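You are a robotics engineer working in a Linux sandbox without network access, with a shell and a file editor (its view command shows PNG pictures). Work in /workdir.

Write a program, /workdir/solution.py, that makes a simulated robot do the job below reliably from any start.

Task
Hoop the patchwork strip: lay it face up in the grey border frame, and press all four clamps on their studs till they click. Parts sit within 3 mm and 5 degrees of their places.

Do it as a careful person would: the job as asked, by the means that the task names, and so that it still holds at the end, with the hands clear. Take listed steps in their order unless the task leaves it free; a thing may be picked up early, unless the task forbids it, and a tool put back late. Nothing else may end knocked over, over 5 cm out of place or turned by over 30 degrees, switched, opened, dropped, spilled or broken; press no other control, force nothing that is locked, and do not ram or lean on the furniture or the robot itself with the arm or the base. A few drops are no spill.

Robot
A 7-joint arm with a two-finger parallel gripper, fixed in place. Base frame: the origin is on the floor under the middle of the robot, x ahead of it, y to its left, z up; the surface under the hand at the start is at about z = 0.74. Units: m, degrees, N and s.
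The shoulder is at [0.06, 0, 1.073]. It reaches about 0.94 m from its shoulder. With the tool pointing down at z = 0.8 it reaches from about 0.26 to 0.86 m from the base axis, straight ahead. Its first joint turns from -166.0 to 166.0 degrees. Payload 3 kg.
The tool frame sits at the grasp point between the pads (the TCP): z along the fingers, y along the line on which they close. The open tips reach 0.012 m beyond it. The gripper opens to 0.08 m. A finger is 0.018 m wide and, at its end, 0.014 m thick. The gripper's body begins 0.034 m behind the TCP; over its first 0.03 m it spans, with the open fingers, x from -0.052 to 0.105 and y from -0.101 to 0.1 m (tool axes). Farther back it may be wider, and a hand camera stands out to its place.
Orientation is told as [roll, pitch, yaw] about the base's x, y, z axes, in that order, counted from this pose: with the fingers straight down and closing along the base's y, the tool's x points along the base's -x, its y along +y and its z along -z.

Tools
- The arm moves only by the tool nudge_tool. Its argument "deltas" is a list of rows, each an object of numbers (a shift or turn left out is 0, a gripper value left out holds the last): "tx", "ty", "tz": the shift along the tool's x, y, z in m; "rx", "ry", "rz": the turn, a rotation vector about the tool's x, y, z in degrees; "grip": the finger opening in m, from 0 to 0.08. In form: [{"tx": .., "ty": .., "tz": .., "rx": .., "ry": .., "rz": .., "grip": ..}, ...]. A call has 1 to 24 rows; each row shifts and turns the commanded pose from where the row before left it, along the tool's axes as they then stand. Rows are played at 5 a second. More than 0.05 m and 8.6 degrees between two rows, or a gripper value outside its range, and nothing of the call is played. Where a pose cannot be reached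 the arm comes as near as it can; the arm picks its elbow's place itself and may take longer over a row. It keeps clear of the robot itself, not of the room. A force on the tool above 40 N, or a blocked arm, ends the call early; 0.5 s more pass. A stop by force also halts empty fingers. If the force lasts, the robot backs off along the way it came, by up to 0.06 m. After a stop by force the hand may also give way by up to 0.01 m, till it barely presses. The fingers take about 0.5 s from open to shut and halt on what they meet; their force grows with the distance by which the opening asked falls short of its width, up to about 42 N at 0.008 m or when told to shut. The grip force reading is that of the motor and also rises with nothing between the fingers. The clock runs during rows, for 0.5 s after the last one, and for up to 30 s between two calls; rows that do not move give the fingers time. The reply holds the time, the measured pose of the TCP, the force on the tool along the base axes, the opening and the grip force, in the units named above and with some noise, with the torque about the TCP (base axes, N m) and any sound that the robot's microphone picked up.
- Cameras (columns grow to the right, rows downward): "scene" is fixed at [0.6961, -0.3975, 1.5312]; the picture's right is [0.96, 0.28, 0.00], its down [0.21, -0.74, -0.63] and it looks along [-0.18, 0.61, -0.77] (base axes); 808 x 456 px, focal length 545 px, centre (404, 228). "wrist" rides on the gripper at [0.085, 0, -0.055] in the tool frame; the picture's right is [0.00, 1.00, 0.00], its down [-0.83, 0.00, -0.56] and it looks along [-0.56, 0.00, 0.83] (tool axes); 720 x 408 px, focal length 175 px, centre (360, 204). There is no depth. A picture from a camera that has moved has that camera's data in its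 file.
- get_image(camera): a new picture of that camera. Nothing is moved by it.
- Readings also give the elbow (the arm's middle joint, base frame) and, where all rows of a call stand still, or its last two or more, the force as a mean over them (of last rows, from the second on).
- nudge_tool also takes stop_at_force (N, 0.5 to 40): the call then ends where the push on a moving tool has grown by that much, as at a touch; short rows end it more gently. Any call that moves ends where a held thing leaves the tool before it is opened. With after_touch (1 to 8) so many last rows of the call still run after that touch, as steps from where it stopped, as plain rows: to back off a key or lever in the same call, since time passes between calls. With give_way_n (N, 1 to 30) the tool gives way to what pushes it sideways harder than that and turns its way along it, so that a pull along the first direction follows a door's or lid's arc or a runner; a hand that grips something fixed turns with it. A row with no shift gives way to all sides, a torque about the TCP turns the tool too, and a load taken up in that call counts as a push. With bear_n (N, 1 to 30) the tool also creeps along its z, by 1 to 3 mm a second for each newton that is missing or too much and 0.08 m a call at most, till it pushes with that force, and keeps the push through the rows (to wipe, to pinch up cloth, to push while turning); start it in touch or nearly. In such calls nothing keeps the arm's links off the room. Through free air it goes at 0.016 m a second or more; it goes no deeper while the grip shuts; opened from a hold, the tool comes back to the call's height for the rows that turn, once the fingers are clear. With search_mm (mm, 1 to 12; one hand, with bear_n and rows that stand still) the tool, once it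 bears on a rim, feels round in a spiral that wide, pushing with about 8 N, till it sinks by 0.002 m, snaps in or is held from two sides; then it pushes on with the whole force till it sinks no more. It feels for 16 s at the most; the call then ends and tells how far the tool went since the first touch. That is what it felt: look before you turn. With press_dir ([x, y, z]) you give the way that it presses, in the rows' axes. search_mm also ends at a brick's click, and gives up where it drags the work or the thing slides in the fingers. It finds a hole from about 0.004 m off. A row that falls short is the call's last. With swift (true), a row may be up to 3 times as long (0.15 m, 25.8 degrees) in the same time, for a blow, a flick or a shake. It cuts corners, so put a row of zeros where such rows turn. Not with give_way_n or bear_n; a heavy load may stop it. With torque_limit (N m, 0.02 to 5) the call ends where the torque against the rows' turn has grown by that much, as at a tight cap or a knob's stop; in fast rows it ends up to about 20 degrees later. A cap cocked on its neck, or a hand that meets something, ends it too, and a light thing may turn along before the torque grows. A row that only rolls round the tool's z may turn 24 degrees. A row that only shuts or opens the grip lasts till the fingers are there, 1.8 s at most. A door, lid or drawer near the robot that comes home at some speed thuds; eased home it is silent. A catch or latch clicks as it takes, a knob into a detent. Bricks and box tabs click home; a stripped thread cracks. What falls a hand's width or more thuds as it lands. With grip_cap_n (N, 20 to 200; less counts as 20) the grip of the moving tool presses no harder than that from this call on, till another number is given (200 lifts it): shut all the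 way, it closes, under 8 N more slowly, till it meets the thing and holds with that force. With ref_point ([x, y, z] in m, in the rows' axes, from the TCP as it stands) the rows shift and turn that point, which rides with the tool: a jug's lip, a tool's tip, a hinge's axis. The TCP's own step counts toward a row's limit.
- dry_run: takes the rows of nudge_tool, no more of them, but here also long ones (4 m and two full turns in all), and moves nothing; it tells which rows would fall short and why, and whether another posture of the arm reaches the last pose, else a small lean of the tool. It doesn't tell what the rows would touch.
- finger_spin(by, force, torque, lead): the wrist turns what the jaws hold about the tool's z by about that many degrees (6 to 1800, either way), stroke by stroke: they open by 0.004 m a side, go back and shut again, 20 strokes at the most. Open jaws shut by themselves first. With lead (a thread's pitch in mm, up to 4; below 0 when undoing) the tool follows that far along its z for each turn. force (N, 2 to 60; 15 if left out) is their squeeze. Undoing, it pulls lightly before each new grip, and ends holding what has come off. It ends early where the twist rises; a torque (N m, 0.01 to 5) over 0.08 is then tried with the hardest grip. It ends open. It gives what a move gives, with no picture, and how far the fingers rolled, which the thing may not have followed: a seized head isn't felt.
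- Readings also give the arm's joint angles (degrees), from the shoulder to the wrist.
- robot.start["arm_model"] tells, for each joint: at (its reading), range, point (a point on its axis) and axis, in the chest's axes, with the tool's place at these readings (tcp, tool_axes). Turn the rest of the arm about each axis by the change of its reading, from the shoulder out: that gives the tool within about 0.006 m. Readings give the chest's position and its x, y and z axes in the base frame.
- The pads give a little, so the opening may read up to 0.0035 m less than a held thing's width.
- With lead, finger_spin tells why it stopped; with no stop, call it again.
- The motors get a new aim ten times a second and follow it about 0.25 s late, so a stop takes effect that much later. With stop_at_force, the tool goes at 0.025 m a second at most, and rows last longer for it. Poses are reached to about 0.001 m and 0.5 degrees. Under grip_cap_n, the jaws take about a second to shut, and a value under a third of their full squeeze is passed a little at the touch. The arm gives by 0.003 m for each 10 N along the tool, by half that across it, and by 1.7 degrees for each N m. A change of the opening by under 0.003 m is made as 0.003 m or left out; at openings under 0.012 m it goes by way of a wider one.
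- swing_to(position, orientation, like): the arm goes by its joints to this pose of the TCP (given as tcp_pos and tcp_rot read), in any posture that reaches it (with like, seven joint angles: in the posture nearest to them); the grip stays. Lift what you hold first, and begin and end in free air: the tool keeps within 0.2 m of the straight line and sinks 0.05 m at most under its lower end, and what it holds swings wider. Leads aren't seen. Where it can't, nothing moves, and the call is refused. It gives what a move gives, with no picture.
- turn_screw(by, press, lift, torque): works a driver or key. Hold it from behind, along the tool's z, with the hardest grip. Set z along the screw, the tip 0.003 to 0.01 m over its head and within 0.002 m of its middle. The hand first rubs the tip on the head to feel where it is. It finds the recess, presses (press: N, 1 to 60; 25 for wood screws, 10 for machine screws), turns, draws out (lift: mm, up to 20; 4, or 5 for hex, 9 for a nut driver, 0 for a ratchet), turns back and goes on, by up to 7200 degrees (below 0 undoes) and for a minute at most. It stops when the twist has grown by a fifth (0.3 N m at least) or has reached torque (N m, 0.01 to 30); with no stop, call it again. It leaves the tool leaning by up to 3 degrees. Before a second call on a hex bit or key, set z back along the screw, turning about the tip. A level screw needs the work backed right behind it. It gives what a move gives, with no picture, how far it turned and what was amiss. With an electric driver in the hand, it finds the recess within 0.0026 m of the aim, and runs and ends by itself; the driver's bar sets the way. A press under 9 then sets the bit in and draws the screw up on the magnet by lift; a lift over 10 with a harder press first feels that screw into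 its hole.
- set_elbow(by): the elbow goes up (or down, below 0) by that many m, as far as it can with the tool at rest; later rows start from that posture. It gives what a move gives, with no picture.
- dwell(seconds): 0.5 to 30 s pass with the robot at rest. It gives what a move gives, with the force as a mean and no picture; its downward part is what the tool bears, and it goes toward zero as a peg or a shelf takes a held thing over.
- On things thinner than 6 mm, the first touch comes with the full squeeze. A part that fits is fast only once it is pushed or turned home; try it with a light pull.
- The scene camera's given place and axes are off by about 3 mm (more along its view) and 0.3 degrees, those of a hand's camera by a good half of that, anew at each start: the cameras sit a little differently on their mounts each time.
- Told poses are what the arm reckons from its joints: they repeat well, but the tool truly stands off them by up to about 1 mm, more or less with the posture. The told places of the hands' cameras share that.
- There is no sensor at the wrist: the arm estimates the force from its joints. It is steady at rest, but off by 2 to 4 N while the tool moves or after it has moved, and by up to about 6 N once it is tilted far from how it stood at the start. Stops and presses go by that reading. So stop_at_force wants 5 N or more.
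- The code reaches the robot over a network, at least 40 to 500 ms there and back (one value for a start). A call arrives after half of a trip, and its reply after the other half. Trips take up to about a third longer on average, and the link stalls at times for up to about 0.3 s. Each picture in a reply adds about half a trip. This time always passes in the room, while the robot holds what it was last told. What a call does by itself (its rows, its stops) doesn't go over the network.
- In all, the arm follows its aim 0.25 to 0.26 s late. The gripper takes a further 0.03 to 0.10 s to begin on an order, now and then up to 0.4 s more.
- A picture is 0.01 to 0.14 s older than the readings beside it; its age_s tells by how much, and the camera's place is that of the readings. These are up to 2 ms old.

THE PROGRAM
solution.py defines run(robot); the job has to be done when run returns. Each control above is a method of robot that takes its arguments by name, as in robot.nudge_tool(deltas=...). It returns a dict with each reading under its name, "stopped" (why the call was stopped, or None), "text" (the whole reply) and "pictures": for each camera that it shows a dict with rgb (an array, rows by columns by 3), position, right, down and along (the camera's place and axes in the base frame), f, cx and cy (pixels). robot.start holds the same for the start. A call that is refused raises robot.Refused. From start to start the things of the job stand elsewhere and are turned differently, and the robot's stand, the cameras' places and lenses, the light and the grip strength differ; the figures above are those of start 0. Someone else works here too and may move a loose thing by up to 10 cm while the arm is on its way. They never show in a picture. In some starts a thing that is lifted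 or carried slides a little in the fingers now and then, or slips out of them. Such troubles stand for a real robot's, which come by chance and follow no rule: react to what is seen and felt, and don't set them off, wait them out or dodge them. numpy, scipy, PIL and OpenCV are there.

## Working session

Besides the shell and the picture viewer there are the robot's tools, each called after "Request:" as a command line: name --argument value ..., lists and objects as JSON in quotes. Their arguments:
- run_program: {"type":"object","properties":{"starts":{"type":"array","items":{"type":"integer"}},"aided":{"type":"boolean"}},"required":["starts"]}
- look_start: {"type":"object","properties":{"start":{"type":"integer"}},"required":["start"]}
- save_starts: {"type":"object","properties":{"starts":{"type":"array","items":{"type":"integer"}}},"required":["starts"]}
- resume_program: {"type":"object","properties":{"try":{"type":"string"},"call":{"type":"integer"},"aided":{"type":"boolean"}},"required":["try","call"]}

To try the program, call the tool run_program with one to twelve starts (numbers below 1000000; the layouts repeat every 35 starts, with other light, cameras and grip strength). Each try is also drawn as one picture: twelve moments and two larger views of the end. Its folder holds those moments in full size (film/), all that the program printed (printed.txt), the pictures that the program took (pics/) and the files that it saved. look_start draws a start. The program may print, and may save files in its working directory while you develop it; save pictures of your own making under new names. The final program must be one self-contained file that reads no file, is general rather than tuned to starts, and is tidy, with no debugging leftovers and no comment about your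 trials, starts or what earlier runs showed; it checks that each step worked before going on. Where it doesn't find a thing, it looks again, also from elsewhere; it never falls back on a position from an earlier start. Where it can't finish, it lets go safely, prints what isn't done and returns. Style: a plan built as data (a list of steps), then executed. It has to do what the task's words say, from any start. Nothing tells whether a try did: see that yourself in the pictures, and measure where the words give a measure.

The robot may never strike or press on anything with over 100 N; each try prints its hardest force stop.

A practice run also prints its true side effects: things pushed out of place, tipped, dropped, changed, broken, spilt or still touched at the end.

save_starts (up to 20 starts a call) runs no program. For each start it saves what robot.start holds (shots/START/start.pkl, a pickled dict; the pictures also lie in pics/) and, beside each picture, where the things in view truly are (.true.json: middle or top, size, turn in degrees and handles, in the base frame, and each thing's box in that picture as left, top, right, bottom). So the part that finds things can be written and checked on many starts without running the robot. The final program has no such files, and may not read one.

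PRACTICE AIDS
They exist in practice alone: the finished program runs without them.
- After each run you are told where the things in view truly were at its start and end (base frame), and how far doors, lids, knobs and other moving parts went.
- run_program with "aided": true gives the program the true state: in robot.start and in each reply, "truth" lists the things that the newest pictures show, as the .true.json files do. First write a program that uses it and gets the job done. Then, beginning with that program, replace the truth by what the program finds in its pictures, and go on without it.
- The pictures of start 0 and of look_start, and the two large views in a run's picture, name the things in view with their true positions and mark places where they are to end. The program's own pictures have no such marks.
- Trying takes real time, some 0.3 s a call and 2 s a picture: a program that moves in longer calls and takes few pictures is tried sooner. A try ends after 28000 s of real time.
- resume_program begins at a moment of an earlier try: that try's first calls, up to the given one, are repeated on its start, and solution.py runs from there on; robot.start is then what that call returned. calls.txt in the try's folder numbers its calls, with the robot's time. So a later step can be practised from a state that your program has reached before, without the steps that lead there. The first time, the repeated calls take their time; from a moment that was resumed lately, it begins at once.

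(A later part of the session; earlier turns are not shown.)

```bash
cd /workdir; cat dev/build.sh; wc -l src/*.py; cat src/1_geometry.py src/2_vision.py
```

```text
#!/bin/bash
cd /workdir; cat src/[0-9]_*.py > solution.py
[ "$1" = final ] || cat dev/debug_tail.py >> solution.py
[ "$1" = fault ] && sed "s/@MODE@/$2/" dev/fault_tail.py >> solution.py
python -c "import solution" && wc -l solution.py; rm -rf __pycache__
  191 src/1_geometry.py
  375 src/2_vision.py
  150 src/3_arm.py
   69 src/4_grasps.py
  628 src/5_job.py
 1413 total
"""Hoop a patchwork strip: lay it in the border frame and snap the four clamps on.

The scene camera shows roughly where things are.  The hand camera then measures each part
before it is taken, and again in the fingers together with the frame before it is put down.
Poses are 4 x 4 matrices in the base frame; a part's x runs along it and its z points up.
The jig's origin is the middle of the frame's top, with y toward the strip's rest.
"""
import contextlib
import functools
import itertools
import re
from collections import Counter, namedtuple

import cv2
import numpy as np
from scipy.spatial.transform import Rotation

MM = 0.001
UP = np.array([0.0, 0.0, 1.0])


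# ---------------------------------------------------------------------------- geometry

def pose(x=0.0, y=0.0, z=0.0, yaw=0.0, pitch=0.0, roll=0.0):
    out = np.eye(4)
    out[:3, :3] = Rotation.from_euler("xyz", [roll, pitch, yaw], degrees=True).as_matrix()
    out[:3, 3] = x, y, z
    return out


def twists(steps):
    """Poses from rows of (shift, rotation vector in degrees)."""
    steps = np.atleast_2d(steps)
    out = np.tile(np.eye(4), (len(steps), 1, 1))
    out[:, :3, :3] = Rotation.from_rotvec(steps[:, 3:], degrees=True).as_matrix()
    out[:, :3, 3] = steps[:, :3]
    return out


def step_between(a, b):
    """The shift and rotation vector that lead from pose a to pose b, in a's axes."""
    step = np.linalg.inv(a) @ b
    return np.r_[step[:3, 3], Rotation.from_matrix(step[:3, :3]).as_rotvec(degrees=True)]


def placed(poses, points):
    return points @ np.swapaxes(poses[..., :3, :3], -1, -2) + poses[..., None, :3, 3]


def shifted(start, by):
    out = start.copy()
    out[..., :3, 3] += by
    return out


def at_height(start, z):
    return shifted(start, UP * (z - start[2, 3]))


def yaw_of(part):
    return np.degrees(np.arctan2(part[1, 0], part[0, 0]))


def level(part):
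    return pose(*part[:3, 3], yaw_of(part))


def tilt_of(part):
    return np.degrees(np.arccos(min(1.0, abs(part[2, 2]))))


def apart(a, b):
    return np.linalg.norm(a[..., :2, 3] - b[..., :2, 3], axis=-1)


def dot(a, b):
    return (a * b).sum(-1)


def unit(vectors):
    return vectors / np.linalg.norm(vectors, axis=-1, keepdims=True)


def grid(*axes):
    return np.array(list(itertools.product(*axes)), float)


class Box(namedtuple("Box", "pose half")):
    @classmethod
    def spanning(cls, xs, ys, zs):
        ends = np.array([xs, ys, zs]) * MM
        return cls(pose(*ends.mean(1)), np.abs(ends[:, 1] - ends[:, 0]) / 2)

    def moved(self, by):
        return Box(by @ self.pose, self.half)

    def corners(self):
        return placed(self.pose, grid(*[(-1, 1)] * 3) * self.half)

    def top(self):
        return self.corners()[:, 2].max()

    def bottom(self):
        return self.corners()[:, 2].min()

    def edge_points(self, spacing, faces=2):
        """Points on the box's edges, or with faces=1 all over its surface."""
        cube = grid(*[np.linspace(-1, 1, int(2 * h / spacing) + 2) for h in self.half])
        return placed(self.pose, cube[(np.abs(cube) == 1).sum(1) >= faces] * self.half)

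    def distance(self, points):
        """Signed distance of points from the box."""
        beyond = np.abs((points - self.pose[:3, 3]) @ self.pose[:3, :3]) - self.half
        return np.linalg.norm(np.maximum(beyond, 0), axis=-1) + np.minimum(beyond.max(-1), 0)

    def covers(self, points, margin=0.0):
        """Whether points lie over or under the box."""
        beyond = np.abs((points - self.pose[:3, 3]) @ self.pose[:3, :3]) - self.half
        return (beyond[..., :2] < margin).all(-1)


def clearance(points, boxes):
    return min(box.distance(points).min() for box in boxes)


def ramp(value, low, high):
    return np.clip((value - low) / (high - low), 0, 1)


# ---------------------------------------------------------------------------- the workplace

TABLE_Z = 0.740
FRAME_Z = TABLE_Z + 18 * MM
STUD_HEIGHT = 8 * MM

BENCH = Box.spanning((-550, 420), (-370, 410), (-60, -18))
BOARD = Box.spanning((-124, 124), (-71, 184), (-18, -9))
FRAME = Box.spanning((-100, 100), (-48, 48), (-9, 0))
RECESS = Box.spanning((-81, 81), (-28, 28), (-9, -3))
STOPS = [Box.spanning((-70, 70), (49 * s, 58 * s), (-9, -2)) for s in (1, -1)] + [
    Box.spanning((101 * s, 110 * s), (-30, 30), (-9, -2)) for s in (1, -1)]
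STUDS = [Box.spanning((x - 3, x + 3), (y - 3, y + 3), (0, 8))
         for x, y in np.r_[grid((-40, 40), (-34.5, 34.5)), grid((-87, 87), (-11, 11))]]
RESTS = [Box.spanning((37 * s, 47 * s), (120, 160), (-9, 7)) for s in (1, -1)]
STRIP_REST = pose(0, 140 * MM, 8.5 * MM)
FLOORS = [FRAME_Z + box.top() for box in (BENCH, BOARD, RECESS, FRAME, RESTS[0])]
# The neighbouring job's parts and its leaning instruction card, and the railing behind the bench.
KEEP_OUT = [Box.spanning((297, 365), (-70, 160), (-18, 20)),
            Box.spanning((430, 700), (-80, 170), (-18, 90)),
            Box.spanning((0, 450), (0, 250), (0, 370)).moved(pose(0.255, 0.207, -0.018, roll=-23)),
            Box.spanning((255, 700), (207, 420), (-18, 0)),
            Box.spanning((-900, 900), (410, 600), (-18, 500))]


class Ground:
    """A map of the heights that loose parts can lie on; each box replaces what was there before it."""
    size = 3000

    def __init__(self, boxes):
        self.heights = np.full((self.size, self.size), TABLE_Z, np.float32)
        for box in boxes:
            cv2.fillConvexPoly(self.heights, cv2.convexHull(self.cells(box.corners())), box.top())

    def cells(self, points):
        return np.clip(np.round(points[..., :2] / MM) + self.size / 2, 0, self.size - 1).astype(np.int32)

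    def doubt(self, model, poses):
        """How much it speaks against poses that the part would be sunk into something, or float."""
        points = placed(poses, model.underside)
        x, y = np.moveaxis(self.cells(points), -1, 0)
        sunk = (self.heights[y, x] - points[..., 2]).max(-1)
        return 0.4 * ramp(sunk, 1.5 * MM, 8 * MM) + 0.25 * ramp(-sunk, 1.5 * MM, 10 * MM)


FINGERTIP = 12 * MM
PALM = Box.spanning((-52, 40), (-101, 101), (-130, -34))
HAND_BULK = [PALM, Box.spanning((40, 72), (-30, 30), (-100, -33)), Box.spanning((72, 107), (-30, 30), (-100, -50)),
             Box.spanning((-90, 90), (-90, 90), (-300, -110))]


def fingers(gap):
    """Both fingers at an opening, in the tool's frame: tips, flaring middles and roots."""
    inner = gap / MM / 2
    return [Box.spanning((-9, 9), (s * inner, s * (inner + thick)), zs) for s in (1, -1)
            for thick, zs in ((14.5, (-5, 12)), (21, (-13, -5)), (27, (-34, -13)))]


@functools.lru_cache(maxsize=None)
def hand_points(gap):
    return np.vstack([box.edge_points(5 * MM, faces=1 if box.pose[2, 3] > 0 else 2) for box in fingers(gap)]
                     + [box.edge_points(20 * MM) for box in HAND_BULK])

# ---------------------------------------------------------------------------- how things look

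WHITE, BLUE, RED = (0.92, 0.90, 0.84), (0.17, 0.24, 0.48), (0.70, 0.21, 0.19)
TEAL, YELLOW = (0.17, 0.43, 0.47), (0.86, 0.73, 0.27)
WOOD, BROWN, DARK_GREY, GREY = (0.84, 0.73, 0.53), (0.36, 0.22, 0.14), (0.31, 0.32, 0.34), (0.55,) * 3


def opponent(rgb):
    """Colours as brightness and two stressed colour differences."""
    mix = np.array([[0.3, 1.5, 0], [0.3, -1.5, 1.2], [0.3, 0, -1.2]], np.float32)
    return np.asarray(rgb, np.float32) @ mix


def line(start, end, face=UP, other_face=-UP, spacing=2.5 * MM):
    """Edge samples as (point, direction, normals of the two faces that meet there)."""
    start, end = np.array(start), np.array(end)
    length = np.linalg.norm(end - start)
    count = max(2, round(length / spacing))
    return [(start + (end - start) * (i + 0.5) / count, (end - start) / length, face, other_face)
            for i in range(count)]


def circle(x, y, z, radius):
    turns = np.linspace(0, 2 * np.pi, 20, endpoint=False)
    return [((x + radius * c, y + radius * s, z), (-s, c, 0), UP, 0 * UP)
            for c, s in zip(np.cos(turns), np.sin(turns))]


def box_lines(box):
    samples, axes = [], np.eye(3)
    for along, (s, t) in itertools.product(range(3), grid((-1, 1), (-1, 1))):
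        a, b = s * axes[along - 1], t * axes[along - 2]
        middle, half = box.pose[:3, 3] + (a + b) * box.half, axes[along] * (box.half - MM)
        samples += line(middle - half, middle + half, a, b)
    return samples


def underside(box):
    points = Box(box.pose, box.half - (3 * MM, 3 * MM, 0)).edge_points(5 * MM, faces=1)
    return points[points[:, 2] == points[:, 2].min()]


class Model:
    """A thing's looks: spots with the colour that they should show, and edges.

    It is sought where the picture's key layer responds, and found where the likeness passes the threshold.
    """
    layer, faintest = "colour", 0.004

    def paint(self, eyes):
        return self.colours[None]

    def outline(self, eye):
        """Printed lines and the edges that bound the thing, seen from a place in its own frame."""
        points, directions, face, other_face = np.swapaxes(self.edges, 0, 1)
        shown = (((eye - points) * face).sum(1) > 0) != (((eye - points) * other_face).sum(1) > 0)
        return points[shown], directions[shown]


class Jig(Model):
    key, threshold = "wood", 0.6

    def __init__(self):
        spots = np.r_[grid(np.linspace(-140, 140, 15), np.linspace(-87, 203, 15), [-18]),
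                      grid(np.linspace(-105, 105, 15), np.linspace(-54, 54, 9), [-18])] * MM
        colours = np.tile(GREY, (len(spots), 1))
        window = Box.spanning((-72, 72), (-20, 20), (-10, -9))
        for box, colour in [(BOARD, WOOD), *[(s, BROWN) for s in STOPS], (FRAME, DARK_GREY), (window, WOOD)]:
            inside = (np.abs(spots - box.pose[:3, 3]) <= box.half)[:, :2].all(1)
            spots[inside, 2], colours[inside] = box.pose[2, 3] + box.half[2], colour
        bare = (np.abs(spots - STRIP_REST[:3, 3])[:, :2] > (0.095, 0.04)).any(1)
        self.spots, self.colours = spots[bare], opponent(colours[bare])
        self.key_spots = spots[bare & (colours == WOOD).all(1)]
        # Only beside its corners does the frame stand out against the wood.
        edges = np.array(box_lines(FRAME))
        x, y = np.abs(edges[:, 0, :2].T) / MM
        studs = [e for stud in STUDS for e in circle(*stud.pose[:2, 3], 7 * MM, 3 * MM)[::2]]
        self.edges = np.r_[edges[((x > 73) & (x < 95)) | ((y > 32) & (y < 43))], studs]


# How a part is taken: the fingertips' heights over its underside (the best first), the hand's most lean, the grip
# asked for, how far from its middle it may be held to be seated, and how far it then goes down past the studs.
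Handling = namedtuple("Handling", "tip_heights lean opening force off_centre descent")


class Strip(Model):
    name, count, key, threshold = "strip", 1, "yellow", 0.7
    box = Box.spanning((-80, 80), (-27.5, 27.5), (-1.5, 1.5))
    handling = Handling(tip_heights=(-1.5 * MM,), lean=20, opening=0.052, force=20, off_centre=20 * MM,
                        descent=11 * MM)

    def __init__(self):
        self.shapes, self.underside = (self,), underside(self.box)
        length, _, top = self.box.half
        patch, border = length / 3, 19.8 * MM
        self.spots = grid(np.linspace(-0.077, 0.077, 30), np.linspace(-0.024, 0.024, 9), [top])
        x, y = np.abs(self.spots[:, :2].T)
        colours = np.array([YELLOW, TEAL, RED])[(x // patch).astype(int)]
        colours[y > border * (x % patch) / patch] = WHITE
        colours[y > border] = BLUE
        self.colours, self.key_spots = opponent(colours), self.spots[(colours == YELLOW).all(1)]
        edges = []
        for side in (border, -border):
            edges += line((-length, side, top), (length, side, top))
            for end, n in grid((patch, -patch), range(3)):
                edges += line((end * n, 0, top), (end * (n + 1), side, top))[1:-1]
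                if n < 2:
                    edges += line((end * (n + 1), 0, top), (end * (n + 1), side, top))[1:-1]
        self.edges = np.array(edges)


class Clamp(Model):
    """A clamp lying flat; its shapes are that and the same clamp lying on its side."""
    count, threshold, faintest = 2, 0.66, 0.015

    def __init__(self, name, layer, length, hole, flat=None):
        self.name, self.layer, self.key = name, layer, layer
        turn = pose(roll=90 if flat else 0)[:3, :3]
        half = np.abs(turn @ (length, 22 * MM, 14 * MM)) / 2
        self.box = Box(np.eye(4), half)
        self.handling = Handling(tip_heights=(3 * MM, 0.5 * MM, 2 * half[2] - 5.5 * MM), lean=40, opening=0, force=60,
                                 off_centre=4 * MM + length / 10, descent=STUD_HEIGHT)
        self.key_spots = grid(np.linspace(-0.9, 0.9, 9), (-0.6, 0, 0.6), [1]) * half
        rims = [Box(np.eye(4), half + (grow, grow, 0)).edge_points(0.012) for grow in (-1.5 * MM, 2 * MM, 5 * MM)]
        self.spots = np.vstack([self.key_spots, *rims])
        holes = np.array([edge for x in (hole, -hole) for edge in circle(x, 0, 7 * MM, 3.5 * MM)]) @ turn.T
        self.edges = np.r_[box_lines(self.box), holes, holes * (1, -1, -1)]
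        # The top is lighter than the sides, so its edges show like printed lines.
        self.edges[self.edges[:, 0, 2] > half[2] - 0.1 * MM, 2:] = UP, -UP
        self.underside = underside(self.box)
        if not flat:
            x, y = self.underside[:, :2].T
            self.underside = self.underside[np.hypot(np.abs(x) - hole, y) > 6 * MM]
        self.shapes = (flat, self) if flat else (self, Clamp(f"{name} on its side", layer, length, hole, self))

    def paint(self, eyes):
        """1 where the line of sight through a spot meets the clamp's top, less on its sides, else 0."""
        rays = self.spots - eyes[:, None]
        with np.errstate(divide="ignore", invalid="ignore"):
            a, b = [(s * self.box.half - eyes[:, None]) / rays for s in (-1, 1)]
        entry = np.minimum(a, b)
        met = entry.max(-1) <= np.maximum(a, b).min(-1)
        return (met * np.where(entry.argmax(-1) == 2, 1, 0.6))[..., None].astype(np.float32)


JIG, STRIP = Jig(), Strip()
LONG = Clamp("long clamp", "orange", length=120 * MM, hole=40 * MM)
SHORT = Clamp("short clamp", "teal", length=42 * MM, hole=11 * MM)


class Part(namedtuple("Part", "model pose")):
    @property
    def kind(self):
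        return self.model.shapes[0]

    @property
    def box(self):
        return self.model.box.moved(self.pose)

    @property
    def touch_spot(self):
        """The middle of the top, but a little downhill on a slope: fingertips touch it with their uphill edge."""
        normal = self.pose[:3, 2]
        downhill = normal * (1, 1, 0) / max(0.1, np.hypot(*normal[:2]))
        return shifted(self.pose, self.model.box.half[2] * normal + 9 * MM * downhill)

    def is_same(self, other):
        return self.kind is other.kind and self.box.covers(other.pose[:3, 3], 9 * MM)


# ---------------------------------------------------------------------------- pictures

Fit = namedtuple("Fit", "pose support")
# How far a fit may leave its prior: shifts and turns in the thing's own axes.
LYING_FLAT = (2 * MM, 2 * MM, 0.4 * MM, 0.3, 0.3, 2)
LYING_ANY_WAY = (2 * MM, 2 * MM, 2 * MM, 4, 4, 2)
IN_ITS_STOPS = (1.5 * MM, 1.5 * MM, 0.4 * MM, 0.15, 0.15, 0.7)


def strongest(fits):
    return max(fits, key=lambda fit: fit.support)


class View:
    """One picture with its camera; whatever lies behind the blocking boxes is left out."""

    def __init__(self, picture, correction=0.0, blockers=()):
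        self.axes = np.column_stack([picture[k] for k in ("right", "down", "along")])
        self.eye = np.asarray(picture["position"], float) + correction
        self.focal, self.centre = picture["f"], np.array([picture["cx"], picture["cy"]]) - 0.5
        self.random = np.random.default_rng(0)
        self.layers = self.colour_layers(np.asarray(picture["rgb"], np.float32) / 255)
        self.clear = np.ones(self.layers["orange"].shape, np.uint8)
        for box in blockers:
            self.block(box)

    @staticmethod
    def colour_layers(rgb):
        high, low = rgb.max(2), rgb.min(2)
        greys = rgb[(high - low < 0.2 * high) & (high > 0.25) & (high < 0.9)]
        if len(greys):
            cast = np.median(greys / greys.mean(1, keepdims=True), axis=0)
            rgb = rgb / cast
        r, g, b = np.moveaxis(rgb, 2, 0)
        warm, golden = (r - g) / (r + g + 0.02), (g - b) / (g + b + 0.02)
        cool = g - r - 0.5 * np.abs(g - b)
        return {"colour": opponent(rgb),
                "light": opponent(rgb ** 2.2),
                "soft": cv2.GaussianBlur(opponent(np.sqrt(rgb + 0.02)), None, 1.0),
                "orange": ramp(warm, 0.04, 0.24) * ramp(r, 0.3, 0.55) * ramp(golden, 0.03, 0.12),
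                "teal": np.maximum(ramp(cool / (g + r + 0.05), 0.04, 0.3), ramp(cool, 0.03, 0.12)),
                "yellow": ramp(golden, 0.2, 0.4) * ramp(-warm, -0.16, -0.1) * ramp(r, 0.3, 0.5),
                "wood": ramp(golden, 0.04, 0.12) * ramp(-warm, -0.16, -0.1) * ramp(warm, -0.01, 0.02)}

    def block(self, box):
        points = Box(box.pose, box.half + 1.5 * MM).edge_points(0.005)
        points = points[(points - self.eye) @ self.axes[:, 2] > 5 * MM]
        if len(points) > 2:
            cv2.fillConvexPoly(self.clear, cv2.convexHull(self.pixels(points).astype(np.int32)), 0)

    def pixels(self, points):
        seen = (points - self.eye) @ self.axes
        return self.centre + self.focal * seen[..., :2] / np.maximum(seen[..., 2:], 1e-3)

    def sample(self, layer, pixels):
        values = cv2.remap(self.layers[layer], pixels.astype(np.float32), None, cv2.INTER_LINEAR)
        return values.reshape(*pixels.shape[:2], -1)

    def shows(self, pixels):
        return cv2.remap(self.clear, pixels.astype(np.float32), None, cv2.INTER_NEAREST) > 0

    def likeness(self, model, poses):
        """For each pose, how well the picture correlates with the model's paint."""
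        scores = []
        for batch in np.array_split(poses, len(poses) // 500 + 1):
            pixels = self.pixels(placed(batch, model.spots))
            weight = self.shows(pixels)[..., None].astype(np.float32)
            count = weight.sum(1, keepdims=True) + 1e-3
            eyes = np.einsum("nji,nj->ni", batch[:, :3, :3], self.eye - batch[:, :3, 3])
            got, want = [weight * (v - (weight * v).sum(1, keepdims=True) / count)
                         for v in (self.sample(model.layer, pixels), model.paint(eyes))]
            count = count.ravel()
            spread = ((got ** 2).sum((1, 2)) + model.faintest * count) * (want ** 2).sum((1, 2))
            scores.append((got * want).sum((1, 2)) / np.sqrt(spread + 1e-6)
                          * np.minimum(1, count / (0.7 * len(model.spots))))
        return np.concatenate(scores)

    def crispness(self, model, poses):
        """For each pose, how much of the model's outline lies on edges in the picture."""
        points, directions = model.outline(placed(np.linalg.inv(poses[0]), self.eye[None])[0])
        pixels, normals = self.projected_edges(poses, points, directions)
        change = self.sample("soft", pixels + 1.5 * normals) - self.sample("soft", pixels - 1.5 * normals)
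        change = np.linalg.norm(change, axis=-1)
        shown = self.shows(pixels)
        return (shown * change / (change + 0.1)).sum(1) / (shown.sum(1) + 10)

    def climb(self, judge, model, starts, spread, depth=0.0, rounds=12, tries=40):
        """Improve poses by ever smaller random steps, in their own axes and along the line of sight."""
        best = np.array(starts)
        for scale in np.geomspace(1, 0.06, rounds):
            noise = self.random.normal(size=(len(best), tries, 7)) * scale
            noise[:, 0] = 0
            trials = best[:, None] @ twists(noise[..., :6].reshape(-1, 6) * spread).reshape(-1, tries, 4, 4)
            sight = self.eye - trials[..., :3, 3]
            trials = shifted(trials, sight / sight[..., 2:] * noise[..., 6:] * depth)
            scores = judge(model, trials.reshape(-1, 4, 4)).reshape(-1, tries)
            best = trials[np.arange(len(best)), scores.argmax(1)]
        order = np.argsort(-scores.max(1))
        return best[order], scores.max(1)[order]

    def search(self, model, height, allowed, hints=(), seeds=2500, keep=10):
        """Level poses at a height that look like the model, with their scores, the best first."""
        rows, columns = np.nonzero((self.layers[model.key] > 0.3) & (self.clear > 0))
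        rays = np.c_[(np.c_[columns, rows] - self.centre) / self.focal, np.ones(len(rows))] @ self.axes.T
        rays = rays[rays[:, 2] < -0.2 * np.linalg.norm(rays, axis=1)]
        points = self.eye + rays * (height + model.key_spots[0, 2] - self.eye[2]) / rays[:, 2:]
        points = points[allowed(points)]
        if not len(points):
            return []
        # Thin them to an even grid, so that near things get no more seeds than far ones.
        points = points[np.unique(np.round(points[:, :2] / (3 * MM)), axis=0, return_index=True)[1]]
        poses = twists(np.c_[np.zeros((seeds, 5)), self.random.uniform(-180, 180, seeds)])
        anchors = np.einsum("nij,nj->ni", poses[:, :3, :3], self.random.choice(model.key_spots, seeds))
        poses[:, :3, 3] = self.random.choice(points, seeds) - anchors
        size = np.abs(model.spots[:, 0]).max()
        starts = []
        for candidate in poses[np.argsort(-self.likeness(model, poses))[:seeds // 8]]:
            if len(starts) < keep and all(apart(candidate, s) > size / 3 for s in starts):
                starts.append(candidate)
        found, spread = [], (size / 6, size / 8, 0, 0, 0, 14)
        for candidate, score in zip(*self.climb(self.likeness, model, [*hints, *starts], spread)):
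            if allowed(candidate[None, :3, 3])[0] and all(apart(candidate, f) > size / 3 for f, _ in found):
                found.append((candidate, score))
        return found

    def examine(self, model, expected, allowed, ground):
        """The best exact fit of a part seen from close by: lying flat on one of the floors, or else any way."""
        def likely(model, poses):
            return self.likeness(model, poses) - ground.doubt(model, poses)

        def judged(start, spread):
            at, support = self.fit(model, start, spread)
            support = min(support, self.likeness(model, at[None])[0] + 0.15) - ground.doubt(model, at)
            return Fit(at, allowed(at[None, :3, 3])[0] * support)

        fits, starts = [Fit(None, 0.0)], []
        for floor in sorted(FLOORS, key=lambda floor: abs(floor - expected.box.bottom())):
            hint = at_height(level(expected.pose), floor + model.box.half[2])
            for start, score in self.search(model, hint[2, 3], allowed, [hint])[:2]:
                starts.append(start)
                if score > model.threshold and ground.doubt(model, start) < 0.04:
                    fits.append(judged(start, LYING_FLAT))
            if strongest(fits).support > 0.85:
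                return strongest(fits)
        if starts:
            starts, _ = self.climb(likely, model, starts * 3, (3 * MM, 3 * MM, 0, 6, 6, 3), 6 * MM, rounds=20)
        return strongest(fits + [judged(start, LYING_ANY_WAY) for start in starts[:5]])

    def locate(self, expected, allowed, ground):
        """The part that is expected about there, in the shape that fits best; or None."""
        found, needed = None, 0.68
        for model in sorted(expected.model.shapes, key=lambda shape: shape is not expected.model):
            if needed < 0.9:
                fit = self.examine(model, expected, allowed, ground)
                if fit.support > needed:
                    found, needed = Part(model, fit.pose), fit.support
        return found

    def projected_edges(self, poses, points, directions):
        pixels = self.pixels(placed(poses, points))
        tangents = self.pixels(placed(poses, points + 1e-4 * directions)) - pixels
        return pixels, tangents[..., ::-1] * (1, -1) / (np.linalg.norm(tangents, axis=-1, keepdims=True) + 1e-12)

    def edge_pixels(self, model, at, reach):
        """For the model's edges in view: points, normals in the picture, the edge found, its strength."""
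        points, directions = model.outline(placed(np.linalg.inv(at), self.eye[None])[0])
        pixels, normals = self.projected_edges(at, points, directions)
        tangents = normals[:, ::-1] * (-1, 1)
        offsets = np.arange(-reach - 0.5, reach + 0.51, 0.25)
        across = pixels[:, None] + normals[:, None] * offsets[:, None]
        change, sharp = [np.linalg.norm(sum(s * self.sample(layer, across + (0.7 * s * normals + t * tangents)[:, None])
                                            for s in (-1, 1) for t in (-0.8, 0, 0.8)), axis=-1) / 3
                         for layer in ("colour", "light")]
        peak = (change * np.exp(-0.5 * (offsets / reach) ** 2)).argmax(1)
        near = np.abs(np.arange(len(offsets)) - peak[:, None]) <= 4
        # In the shade a smaller change makes an edge.
        brightness = self.sample("colour", pixels[:, None])[:, 0, 0]
        strength = (change * near).max(1) / np.sqrt(np.minimum(1, 2 * brightness + 0.04))
        # A blurred edge lies truly only in linear light.
        hump = np.maximum(sharp - 0.6 * (sharp * near).max(1, keepdims=True), 0) * near + 1e-9 * near
        found = pixels + normals * ((hump * offsets).sum(1) / hump.sum(1))[:, None]
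        shown = self.shows(across).all(1)
        return points[shown], normals[shown], found[shown], strength[shown]

    def fit(self, model, prior, spread):
        """Snap the model's edges to the picture's; the pose may leave the prior by about the spread."""
        at = self.climb(self.crispness, model, [prior] * 6, spread)[0][0]
        stiffness = np.diag(1 / np.square(spread))
        nudges = twists(np.diag([1e-5] * 3 + [1e-2] * 3))
        for reach in (3, 2, 2):
            points, normals, found, strength = self.edge_pixels(model, at, reach)
            if len(points) < 12:
                return Fit(prior, 0.0)
            for _ in range(3):
                pixels = self.pixels(placed(at, points))
                miss = ((found - pixels) * normals).sum(1)
                slopes = ((self.pixels(placed(at @ nudges, points)) - pixels) * normals).sum(2).T
                slopes /= [1e-5] * 3 + [1e-2] * 3
                weight = 2 * ramp(strength, 0.03, 0.25) / (1 + (4 * miss / reach) ** 2)
                pull = stiffness @ step_between(prior, at)
                normal = slopes.T * weight @ slopes + stiffness
                at = at @ twists(np.linalg.solve(normal, slopes.T * weight @ miss - pull))[0]
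        return Fit(at, np.mean((np.abs(miss) < 0.8) & (strength > 0.05)))
```

```bash
cd /workdir; cat src/3_arm.py src/4_grasps.py
```

```text
# ---------------------------------------------------------------------------- the arm

DOWN = np.diag([-1.0, 1.0, -1.0, 1.0])
UPPER_ARM, FOREARM, FOREARM_CRANK, WRIST_BEHIND, WRIST_ASIDE = 0.327, 0.393, np.radians(12), 0.207, 0.088
FAST, SLOW, CREEP = 40 * MM, 5 * MM, 1.4 * MM    # the length of a row
POSE_SLACK = np.array([0.7 * MM] * 3 + [0.4] * 3)
# The distance from shoulder to wrist, the hand's roll, and how much steeper than the forearm the hand points down.
Posture = namedtuple("Posture", "stretch roll bend")
LIMITS = np.array([Posture(0.33, -105, 3), Posture(0.711, 195, 180)])
EASY_LIMITS = np.array([Posture(0.41, -95, 13), Posture(0.67, 185, 180)])
PASSING_LIMITS = np.array([Posture(0.326, -110, 2.5), Posture(0.713, 200, 180)])


class Trouble(Exception):
    """Something did not go as it should."""


class Arm:
    """Moves by poses.  Rows count from the commanded pose, so that is kept as the aim."""

    def __init__(self, robot):
        self.robot, self.clicks, self.pops, self.stuck = robot, 0, 0, False
        self.shoulder = np.add(robot.start["chest position"], robot.start["arm_model"]["point"][0])
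        self.read(robot.start)
        self.aim = self.pose

    def read(self, reply):
        self.pose = pose(*reply["tcp_pos"], *reply["tcp_rot"][::-1]) @ DOWN
        self.gap, self.stopped = reply["finger_gap"], reply.get("stopped")
        # A clamp snaps as it goes home, and pops if it comes off again.
        sounds = " ".join(re.findall(r"heard:(.*)", reply.get("text", "")))
        self.clicks += sounds.count("snap") + sounds.count("click")
        self.pops += sounds.count("pop")

    def picture(self, camera):
        return self.robot.get_image(camera=camera)["pictures"][camera]

    def play(self, rows, **options):
        self.read(self.robot.nudge_tool(deltas=rows, **options))
        if self.stopped:
            self.aim = self.pose

    def posture(self, poses):
        axis, ahead = poses[..., :3, 2], -poses[..., :3, 0]
        flange = poses[..., :3, 3] - WRIST_BEHIND * axis - self.shoulder
        wrist = flange - WRIST_ASIDE * unit(flange - dot(flange, axis)[..., None] * axis)
        stretch, heading = np.linalg.norm(wrist, axis=-1), unit(wrist * (1, 1, 0))
        corner = np.arccos(np.clip((FOREARM ** 2 + stretch ** 2 - UPPER_ARM ** 2) / (2 * FOREARM * stretch), -1, 1))
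        slope = np.arcsin(wrist[..., 2] / stretch) - corner - FOREARM_CRANK
        forearm = np.cos(slope)[..., None] * heading + np.sin(slope)[..., None] * UP
        roll = np.degrees(np.arctan2(dot(np.cross(ahead, forearm), axis), dot(forearm, ahead)))
        bend = np.degrees(slope - np.arctan2(axis[..., 2], dot(axis, heading)))
        return Posture(stretch, (roll + 135) % 360 - 135, bend)

    def turning(self, poses):
        """How far the hand has to roll to get to the poses."""
        return np.abs(self.posture(poses).roll - self.posture(self.pose).roll)

    def reaches(self, poses, limits=LIMITS):
        posture = np.stack(self.posture(poses), axis=-1)
        return ((limits[0] < posture) & (posture < limits[1])).all(-1)

    def path(self, targets, pace, start=None):
        """Poses a row apart; the hand turns about the vertical, the way round that the wrist allows."""
        poses = [self.aim if start is None else start]
        for end in targets:
            begin = poses[-1]
            a, b = [complex(*(p[:2, 3] - self.shoulder[:2])) for p in (begin, end)]
            turn = self.posture(end).roll - self.posture(begin).roll + np.angle(b / a, deg=True)
            rest = step_between(begin, pose(yaw=-turn) @ end) * (0, 0, 0, 1, 1, 1)
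            way = end[:3, 3] - begin[:3, 3]
            count = int(max(np.linalg.norm(way) / pace, (abs(turn) + np.linalg.norm(rest)) / 8)) + 1
            for share in np.arange(1, count + 1) / count:
                poses.append(pose(yaw=share * turn) @ begin @ twists(share * rest)[0])
                poses[-1][:3, 3] = begin[:3, 3] + share * way
        return poses[1:]

    def follow(self, poses, **options):
        """Go through the poses and settle; tell whether the way was free."""
        while poses:
            now, poses = poses[:22], poses[22:]
            rows = [dict(zip(("tx", "ty", "tz", "rx", "ry", "rz"), step_between(a, b).tolist()))
                    for a, b in zip([self.aim] + now, now)]
            self.aim = now[-1]
            self.play(rows + ([] if poses else [{}, {}]), **options)
            if self.stopped:
                return False
        return True

    def move(self, *targets, pace=FAST):
        """Move through free air, and once more if the tool is not quite there."""
        for legs in (targets, targets[-1:]):
            if not self.follow(self.path(legs, pace)):
                raise Trouble(f"the arm was stopped: {self.stopped}")
            off = step_between(self.aim, self.pose)
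            self.aim = self.aim @ twists(off - np.clip(off, -POSE_SLACK, POSE_SLACK))[0]
            if (np.abs(off) < 1.5 * POSE_SLACK).all():
                return
        if (np.abs(off) > 20 * POSE_SLACK).any():
            self.stuck = True
            raise Trouble("the arm did not get there")

    def unfold(self):
        """Swing back into the posture of the start."""
        start, self.stuck = self.robot.start, False
        self.follow(self.path([shifted(self.aim, 0.1 * UP)], FAST))
        self.read(self.robot.swing_to(position=start["tcp_pos"], orientation=start["tcp_rot"],
                                      like=start["joint angles"]))
        self.aim = self.pose

    def rise(self, by):
        self.move(shifted(self.aim, UP * by), pace=2 * SLOW)

    def lower(self, z, force, gently=12 * MM, pace=CREEP):
        """Go straight down to a height, the last part gently; tell whether a touch ended it."""
        end = at_height(self.aim, z)
        near = at_height(end, min(z + gently, self.aim[2, 3]))
        if self.follow(self.path([near], SLOW) + self.path([end], pace, near), stop_at_force=force):
            return False
        if "force" not in self.stopped:
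            raise Trouble(f"the arm was stopped: {self.stopped}")
        self.aim = at_height(end, self.pose[2, 3])
        return True

    def grip(self, opening, force=200):
        for _ in range(3):
            self.play([{"grip": float(opening)}, {}], grip_cap_n=force)
            if not self.stopped:
                return
        raise Trouble(f"the fingers were stopped: {self.stopped}")

    def press(self, force, pace):
        """Push straight down till the force is reached; the arm then eases off by itself."""
        self.lower(self.aim[2, 3] - 30 * MM, force, gently=30 * MM, pace=pace)

    def bear(self, force, poses, **options):
        """Keep up a downward push on the way through the poses."""
        self.follow(poses, bear_n=force, press_dir=(-self.pose[2, :3]).tolist(), **options)
        self.aim = self.pose

    def slide(self, way):
        """Take along what lies under the fingertips, and let it go."""
        self.bear(7, self.path([shifted(self.aim, way)], 2 * CREEP), stop_at_force=18)
        self.rise(35 * MM)

    def feel_for_fit(self):
        """Spiral till the held part sinks onto its studs."""
        self.bear(12, [self.aim] * 4, search_mm=4)


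# ---------------------------------------------------------------------------- ways to take a part

LEAST_ROOM, MOST_SLANT = 1.4 * MM, np.sin(np.radians(24))
Grasp = namedtuple("Grasp", "hold width opening cost")    # hold: the tool in the part's frame


@functools.lru_cache(maxsize=None)
def grasps(model):
    """Ways to pinch a part from above, the plainest first."""
    found, half, tip_heights = [], model.box.half, model.handling.tip_heights
    leans = range(-model.handling.lean, model.handling.lean + 1, 10)
    for turn in (0, 180, 90, 270):
        length, width = 2 * half[:2] if turn % 180 == 0 else 2 * half[1::-1]
        if width > 0.06:
            continue
        offsets = [x * MM for x in (0, 6, -6, 14, -14, 28, -28, 42, -42, 52, -52) if abs(x) * MM < length / 2 - 6 * MM]
        for offset, lean, tip, slant, margin in itertools.product(
                offsets, leans, tip_heights, (0, 6, -6, 11, -11), (6 * MM, 3.5 * MM)):
            opening, slope = width + 2 * margin, np.sin(np.radians(abs(slant)))
            # The lowest corner of the fingertips stands that high over the part's underside.
            height = tip + (opening / 2 + 14 * MM) * slope
            if height + width / 2 * slope > 2 * half[2] - min(4 * MM, half[2]):
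                continue
            height += 9 * MM * np.sin(np.radians(abs(lean)))
            hold = (pose(yaw=turn) @ pose(offset, 0, height - half[2], pitch=lean, roll=slant)
                    @ pose(z=FINGERTIP) @ DOWN)
            cost = (abs(offset) / (8 * MM) + abs(lean) / 5 + abs(slant) / 1.5 + (margin < 5 * MM)
                    + abs(tip - tip_heights[0]) / (1.5 * MM) + (turn % 180 > 0))
            found.append(Grasp(hold, width, opening, cost))
    return sorted(found, key=lambda grasp: grasp.cost)


def end_grasp(model):
    """The leaning pinch at one end with which the hand can tip a clamp from lying to standing, and back."""
    half = model.box.half
    hold = pose(half[0] - 11 * MM, 0, 10 * MM - half[2], pitch=48) @ pose(z=FINGERTIP) @ DOWN
    return Grasp(hold, 2 * half[1], 2 * half[1] + 12 * MM, 0)


def hand_room(tools, opening, obstacles):
    """The hand's least distance from the obstacles.  It goes down by touch, so it needs no room below."""
    return clearance(placed(shifted(tools, 3 * MM * UP), hand_points(opening)), obstacles)


def best_grasp(arm, part, obstacles):
    """The reachable grasp that best combines plainness with room for the hand, and that room."""
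    options = grasps(part.model)
    tools = part.pose @ np.array([grasp.hold for grasp in options])
    turning = arm.turning(tools) / 360
    best, least = (None, 0.0), np.inf
    for index in np.nonzero(arm.reaches(tools) & (np.abs(tools[:, 2, 1]) < MOST_SLANT))[0]:
        grasp = options[index]
        if grasp.cost > least:
            break
        room = hand_room(tools[index], grasp.opening, obstacles)
        cost = grasp.cost + turning[index] + max(0, 4 - room / MM) + 25 * (room < LEAST_ROOM)
        if cost < least:
            best, least = (grasp, room), cost
    return best


def finger_room(part, obstacles):
    """The most room that the fingertips find on both sides of a part, anywhere along it."""
    half = part.model.box.half
    tips = Box(np.eye(4), np.array([9 * MM, half[1] + 18 * MM, 0])).edge_points(4 * MM)
    return max(clearance(placed(part.pose @ pose(along * half[0]), tips), obstacles)
               for along in np.linspace(-0.65, 0.65, 5))
```

```bash
cd /workdir; sed -n 1,330p src/5_job.py
```

```text
# ---------------------------------------------------------------------------- the job

HOVER = 55 * MM                                   # the hand looks from that far over a grasp
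CARRY_Z = FRAME_Z + 20 * MM                       # the underside of a carried part
NARROW = 4 * MM                                   # the opening for work with the fingertips
IN_THE_FINGERS = np.array([5 * MM, 0.6 * MM, 2.5 * MM, 0.7, 4, 0.7])    # along the tool's axes
# How far a part may be from its seat, as shifts and turns, and still count as being there.
ON_THE_FRAME = np.array([30 * MM, 35 * MM, 16 * MM, 35, 10, 15])
IN_THE_RECESS = np.array([1.5 * MM, 1.5 * MM, 0.9 * MM, 0.7, 0.7, 2])
ON_THE_STUDS = np.array([2.5 * MM, 2.5 * MM, 3 * MM, 5, 4, 4])
PUSHES = (33, CREEP), (36, 2 * CREEP), (39, SLOW)    # force and pace; a faster push ends harder
Held = namedtuple("Held", "model hold width")


def flips(part):
    return np.array([part, part @ pose(yaw=180)])


def squared(hold):
    """A hold after the pads have centred the part and squared it to themselves."""
    inside = np.linalg.inv(hold)
    across = inside[:3, np.abs(inside[1, :3]).argmax()]
    turn = np.degrees(np.cross(across * np.sign(across[1]), (0, 1, 0)))
    inside[:3, :3], inside[1, 3] = twists(np.r_[0, 0, 0, turn])[0, :3, :3] @ inside[:3, :3], 0
    return np.linalg.inv(inside)


class Job:
    def __init__(self, robot):
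        self.robot, self.arm = robot, Arm(robot)
        self.home = self.arm.pose
        self.jig = self.frame = self.held = None
        self.wrist_error, self.scene_error = np.zeros(3), np.zeros(3)
        self.loose = []
        self.done = {}    # the steps by name, each with the kind of part that it fitted and its seat, if any

    # ---- what stands where

    @property
    def fitted(self):
        return [Part(kind, self.frame @ seat) for kind, seat in filter(None, self.done.values())]

    @property
    def fitted_clamps(self):
        return [part for part in self.fitted if part.kind is not STRIP]

    def obstacles(self, but=None):
        return ([box.moved(self.jig) for box in [BENCH, BOARD, FRAME, *STOPS, *STUDS, *RESTS, *KEEP_OUT]]
                + [part.box for part in self.fitted + self.loose if not (but and but.is_same(part))])

    def ground(self):
        return Ground([box.moved(self.jig) for box in [BOARD, *STOPS, FRAME, RECESS, *STUDS, *RESTS]]
                      + [part.box for part in self.fitted])

    def on_bench(self, points):
        points = placed(np.linalg.inv(self.jig), points)
        return BENCH.covers(points) & ~np.any([box.covers(points) for box in KEEP_OUT], axis=0)

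    def missing(self, kind):
        return kind.count - sum(part.kind is kind for part in self.fitted)

    def note(self, sightings, guesses=()):
        """Keep the newest places of the loose parts; guesses only fill the gaps."""
        kept = []
        for part in [*sightings, *self.loose, *guesses]:
            known = sum(other.kind is part.kind for other in kept)
            if known < self.missing(part.kind) and not any(other.is_same(part) for other in kept):
                kept.append(part)
        self.loose = kept

    def forget(self, part):
        self.loose = [other for other in self.loose if not part.is_same(other)]

    def lies_near(self, part, seat, within):
        steps = np.array([step_between(self.frame @ seat, turned) for turned in flips(part.pose)])
        return part.model is part.kind and (np.abs(steps) < within).all(1).any()

    # ---- looking

    def view(self, camera="wrist", picture=None):
        picture = picture or self.arm.picture(camera)
        hand = [box.moved(self.arm.pose) for box in [*fingers(self.arm.gap), PALM]]
        error = self.scene_error if camera == "scene" else self.arm.pose[:3, :3] @ self.wrist_error
        return View(picture, error, hand + [part.box for part in self.fitted_clamps])

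    def over(self, spot, height):
        """The upright tool over a spot, lined up with it and turned least from how it stands."""
        return self.handiest(flips(shifted(spot, UP * height)) @ DOWN)

    def handiest(self, tools):
        return tools[np.argmin(self.arm.turning(tools) + 1000 * ~self.arm.reaches(tools))]

    def views_from(self, tools):
        for tool in tools:
            if self.arm.reaches(tool) and (self.jig is None or self.room([tool], self.obstacles()) > 5 * MM):
                self.travel(tool)
                yield self.view()

    def survey(self):
        """Pictures of the bench from here, and then from more and more other places."""
        yield self.view("scene")
        yield self.view()
        if self.jig is None:
            lookouts = [pose(yaw=turn) @ self.home for turn in (-30, 30, 0)]
        else:
            lookouts = [self.jig @ pose(x, y, 0.15, yaw=90) @ DOWN
                        for x, y in ((0, -0.12), (-0.2, -0.1), (-0.15, 0.08), (0.12, 0.04), (0.2, -0.12))]
        for view in self.views_from(lookouts):
            yield view
            yield self.view("scene")

    def glances(self):
        """Pictures of what lies under the hand: from here, then from either side, against glare and cover."""
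        yield self.view()
        upright = level(self.arm.pose @ DOWN)
        nearer = shifted(upright, 0.08 * (self.arm.shoulder - upright[:3, 3]))
        yield from self.views_from(nearer @ pose(yaw=turn) @ DOWN for turn in (75, -75))

    def take_stock(self, view):
        """Note the loose parts in a picture; gives those that it shows beyond doubt."""
        sure, guesses = [], []
        for kind in filter(self.missing, (STRIP, LONG, SHORT)):
            height = (self.jig @ STRIP_REST)[2, 3] if kind is STRIP else TABLE_Z + kind.box.half[2]
            found = view.search(kind, height, self.on_bench)
            sure += [Part(kind, at) for at, score in found if score > kind.threshold + 0.1]
            guesses += [Part(kind, at) for at, score in found if score > kind.threshold]
        self.note(sure, guesses)
        return sure

    def recall(self, kind):
        """The nearest loose part of a kind, where it was last seen."""
        if all(part.kind is not kind for part in self.loose):
            for view in self.survey():
                if any(part.kind is kind for part in self.take_stock(view)):
                    break
        parts = [part for part in self.loose if part.kind is kind]
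        if not parts:
            raise Trouble(f"no {kind.name} is to be seen")
        return min(parts, key=lambda part: apart(part.pose, self.frame))

    def measure(self, expected):
        """The part that should lie about there, with its exact place from the hand camera."""
        def around(radius, points):
            return self.on_bench(points) & (np.linalg.norm(points[:, :2] - expected.pose[:2, 3], axis=1) < radius)

        self.forget(expected)
        ground = self.ground()
        for view in self.glances():
            self.take_stock(view)
            for radius in expected.model.box.half[0] + np.array([0.02, 0.14]):
                part = view.locate(expected, functools.partial(around, radius), ground)
                if part:
                    self.note([part])
                    return part
        raise Trouble(f"the {expected.kind.name} is not where it was")

    def measure_frame(self, view):
        fit = view.fit(JIG, self.jig, IN_ITS_STOPS)
        if fit.support > 0.45:
            self.frame = level(fit.pose)

    def measure_held(self, view):
        """See how the part sits in the fingers now."""
        model, hold, _ = self.held
        spread = (np.abs(hold[:3, :3]) @ IN_THE_FINGERS.reshape(2, 3).T).T.ravel()
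        expected = self.arm.pose @ np.linalg.inv(squared(hold))
        fit = view.fit(model, expected, spread)
        if fit.support < 0.85:
            fit = strongest([fit, view.fit(model, expected, 3 * spread)])
        if fit.support < 0.55:
            raise Trouble(f"the {model.name} is not in the fingers as it should be")
        self.held = self.held._replace(hold=np.linalg.inv(fit.pose) @ self.arm.pose)
        view.block(model.box.moved(fit.pose))

    def inspect(self, kind, seat):
        """Look at a part that should be on its seat; gives it where it is."""
        expected = Part(kind, self.frame @ seat)
        self.travel(self.over(expected.pose, 0.065))
        view = self.view()
        fit = view.fit(kind, expected.pose, LYING_ANY_WAY)
        if fit.support < 0.55:
            return self.measure(expected)
        part = Part(kind, fit.pose)
        if kind is not STRIP:
            view.block(part.box)
        self.measure_frame(view)
        self.note([part])
        return part

    # ---- moving about

    def room(self, tools, obstacles):
        """The least distance that the hand and what it holds keep from the obstacles."""
        points = hand_points(round(self.arm.gap, 3))
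        if self.held:
            points = np.r_[points, placed(np.linalg.inv(self.held.hold), self.held.model.box.edge_points(8 * MM))]
        return clearance(placed(np.array(tools), points), obstacles)

    def travel(self, target):
        """Go by the first way that is free: straight, raised, or turning upright over the frame."""
        if self.jig is None:
            return self.arm.move(target)
        ends, obstacles = [self.arm.aim, target], self.obstacles()
        raised = [at_height(end, max(ends[0][2, 3], ends[1][2, 3]) + 15 * MM) for end in ends]
        middle = (*self.jig[:2, 3], max(raised[0][2, 3], FRAME_Z + 0.12))
        central = [pose(*middle, yaw_of(end @ DOWN)) @ DOWN for end in ends]
        enough = min(6 * MM, self.room(ends, obstacles)) - MM

        def freedom(way):
            poses = np.array(self.arm.path(way, 15 * MM))
            return (self.arm.posture(poses).bend.min() > 0, self.arm.reaches(poses, PASSING_LIMITS).all(),
                    min(enough, self.room(poses, obstacles)))

        self.arm.move(*max([[target], [*raised, target], [raised[0], *central, raised[1], target]], key=freedom))

    def carrying(self, tool):
        """The tool's pose, raised or lowered till the held part just clears the jig."""
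        box = self.held.model.box.moved(tool @ np.linalg.inv(self.held.hold))
        return shifted(tool, UP * (CARRY_Z - box.bottom()))

    # ---- working with the fingertips

    def fingertip_pose(self, part):
        """A pose with both fingertips on a part's top: upright on its middle, or leaning to reach it."""
        tools = [self.over(level(part.touch_spot), FINGERTIP)]
        for lean, along, turn in grid((0, 15, 30, 38), (0, 0.7, -0.7), (0, 180)):
            spot = (part.touch_spot @ pose(along * part.model.box.half[0]))[:3, 3]
            outward = np.angle(complex(*(spot - self.arm.shoulder)[:2]), deg=True)
            tools.append(pose(*spot, outward) @ pose(z=9 * MM * np.sin(np.radians(lean)), pitch=-lean)
                         @ pose(z=FINGERTIP, yaw=turn) @ DOWN)
        obstacles = self.obstacles(but=part)
        for tool in tools:
            if self.arm.reaches(tool) and hand_room(tool, NARROW, obstacles) > 0:
                return tool
        self.forget(part)
        raise Trouble(f"the {part.model.name} is out of reach")

    def touch(self, part):
        tool = self.fingertip_pose(part)
        self.arm.grip(NARROW)
        self.travel(shifted(tool, 20 * MM * UP))
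        if not self.arm.lower(tool[2, 3] - 8 * MM, 5, gently=15 * MM):
            raise Trouble(f"the fingertips missed the {part.model.name}")

    def press(self, part, push):
        self.touch(part)
        self.arm.press(*push)
        self.arm.rise(25 * MM)

    def draw_in(self, strip):
        """Draw the strip lengthwise by its top, a little past its place: it lags, and the recess stops it."""
        off = step_between(self.frame, strip.pose)[0]
        self.touch(strip)
        self.arm.slide(-self.frame[:3, 0] * (off + 3 * MM * np.sign(off)))

    def push_in(self, strip):
        """Push in the long edge of the strip that stands out, with the fingers between the studs."""
        side = max(flips(self.frame), key=lambda turned: step_between(turned, strip.pose)[1]) @ pose(yaw=90)
        edge = placed(np.linalg.inv(side), strip.box.corners())[:, 0].max()
        self.arm.grip(0.038)
        self.travel(self.over(side @ pose(edge + 13 * MM), FINGERTIP + 25 * MM))
        if not self.arm.lower(FRAME_Z + FINGERTIP + MM, 6):
            way = side[:3, 0] * (strip.model.box.half[1] - edge - 5 * MM)
            self.arm.follow(self.arm.path([shifted(self.arm.aim, way)], 2 * CREEP), stop_at_force=8)
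            self.arm.move(shifted(self.arm.aim, side[:3, 0] * 3 * MM))
        self.arm.rise(25 * MM)

    def drag(self, part):
        """Draw a part by its top to where it lies flat, has more room and is nearer; gives it there."""
        self.touch(part)
        self.forget(part)
        floor = part.box.bottom()
        obstacles = [box for box in self.obstacles() if box.top() > floor + 3 * MM]
        flat = at_height(level(part.pose), floor + part.model.box.half[2])
        surface = part.model.box.edge_points(5 * MM, faces=1)

        def gain(way):
            rooms = [clearance(placed(part.pose, surface) + share * way + 2 * MM * UP, obstacles)
                     for share in (0, 0.1, 0.3, 0.6, 1)]
            tools = np.array([shifted(self.arm.aim, share * way + 3 * MM * UP) for share in (0.5, 1)])
            free = min(rooms) > min(rooms[0], 3 * MM) - MM and self.room(tools, obstacles) > 0
            there = Part(part.model, shifted(flat, way))
            return (min(clearance(placed(there.pose, surface), obstacles), 0.025)
                    + min(finger_room(there, obstacles), 0.01)
                    - max(self.arm.posture(there.pose @ DOWN).stretch, 0.68) + (free and self.arm.reaches(tools).all()))

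        ways = [pose(yaw=turn)[:3, 0] * length for length, turn in grid((0.03, 0.05, 0.07), range(0, 360, 15))]
        way = max(ways, key=gain)
        self.arm.slide(way)
        moved = Part(part.model, shifted(flat, way))
        self.note([moved])
        return moved

    # ---- taking and putting down

    def hover(self, part, grasp):
        tool = shifted(part.pose @ grasp.hold if grasp else self.fingertip_pose(part), UP * HOVER)
        self.travel(tool)
        if grasp and abs(self.arm.gap - grasp.opening) > MM:
            self.arm.grip(grasp.opening)
        return tool

    def approach(self, part, may_stay=lambda part: False):
        """Hover over a loose part till the fingers can take it; gives it, and a grasp unless it may stay."""
        seen_from = None
        for _ in range(12):
            grasp, room = best_grasp(self.arm, part, self.obstacles())
            hover = self.hover(part, grasp)
            if seen_from is None or apart(seen_from, hover) > 0.03:
                part, seen_from = self.measure(part), hover
                if may_stay(part):
                    return part, None
            elif room < LEAST_ROOM:
                part, seen_from = self.drag(part), None
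            else:
                return part, grasp
        raise Trouble(f"the fingers can't get at the {part.model.name}")

    def pick(self, part, grasp):
        model, height = part.model, (part.pose @ grasp.hold)[2, 3]
        self.arm.lower(height, 8, gently=15 * MM)
        if self.arm.pose[2, 3] > height + 3 * MM:
            raise Trouble(f"the fingers met something on the way to the {model.name}")
        self.arm.grip(model.handling.opening, model.handling.force)
        if abs(self.arm.gap - grasp.width + MM) > 2.5 * MM:
            self.arm.grip(grasp.opening)
            raise Trouble(f"the fingers did not close on the {model.name}")
        self.held = Held(model, squared(np.linalg.inv(part.pose) @ self.arm.pose), grasp.width)
```

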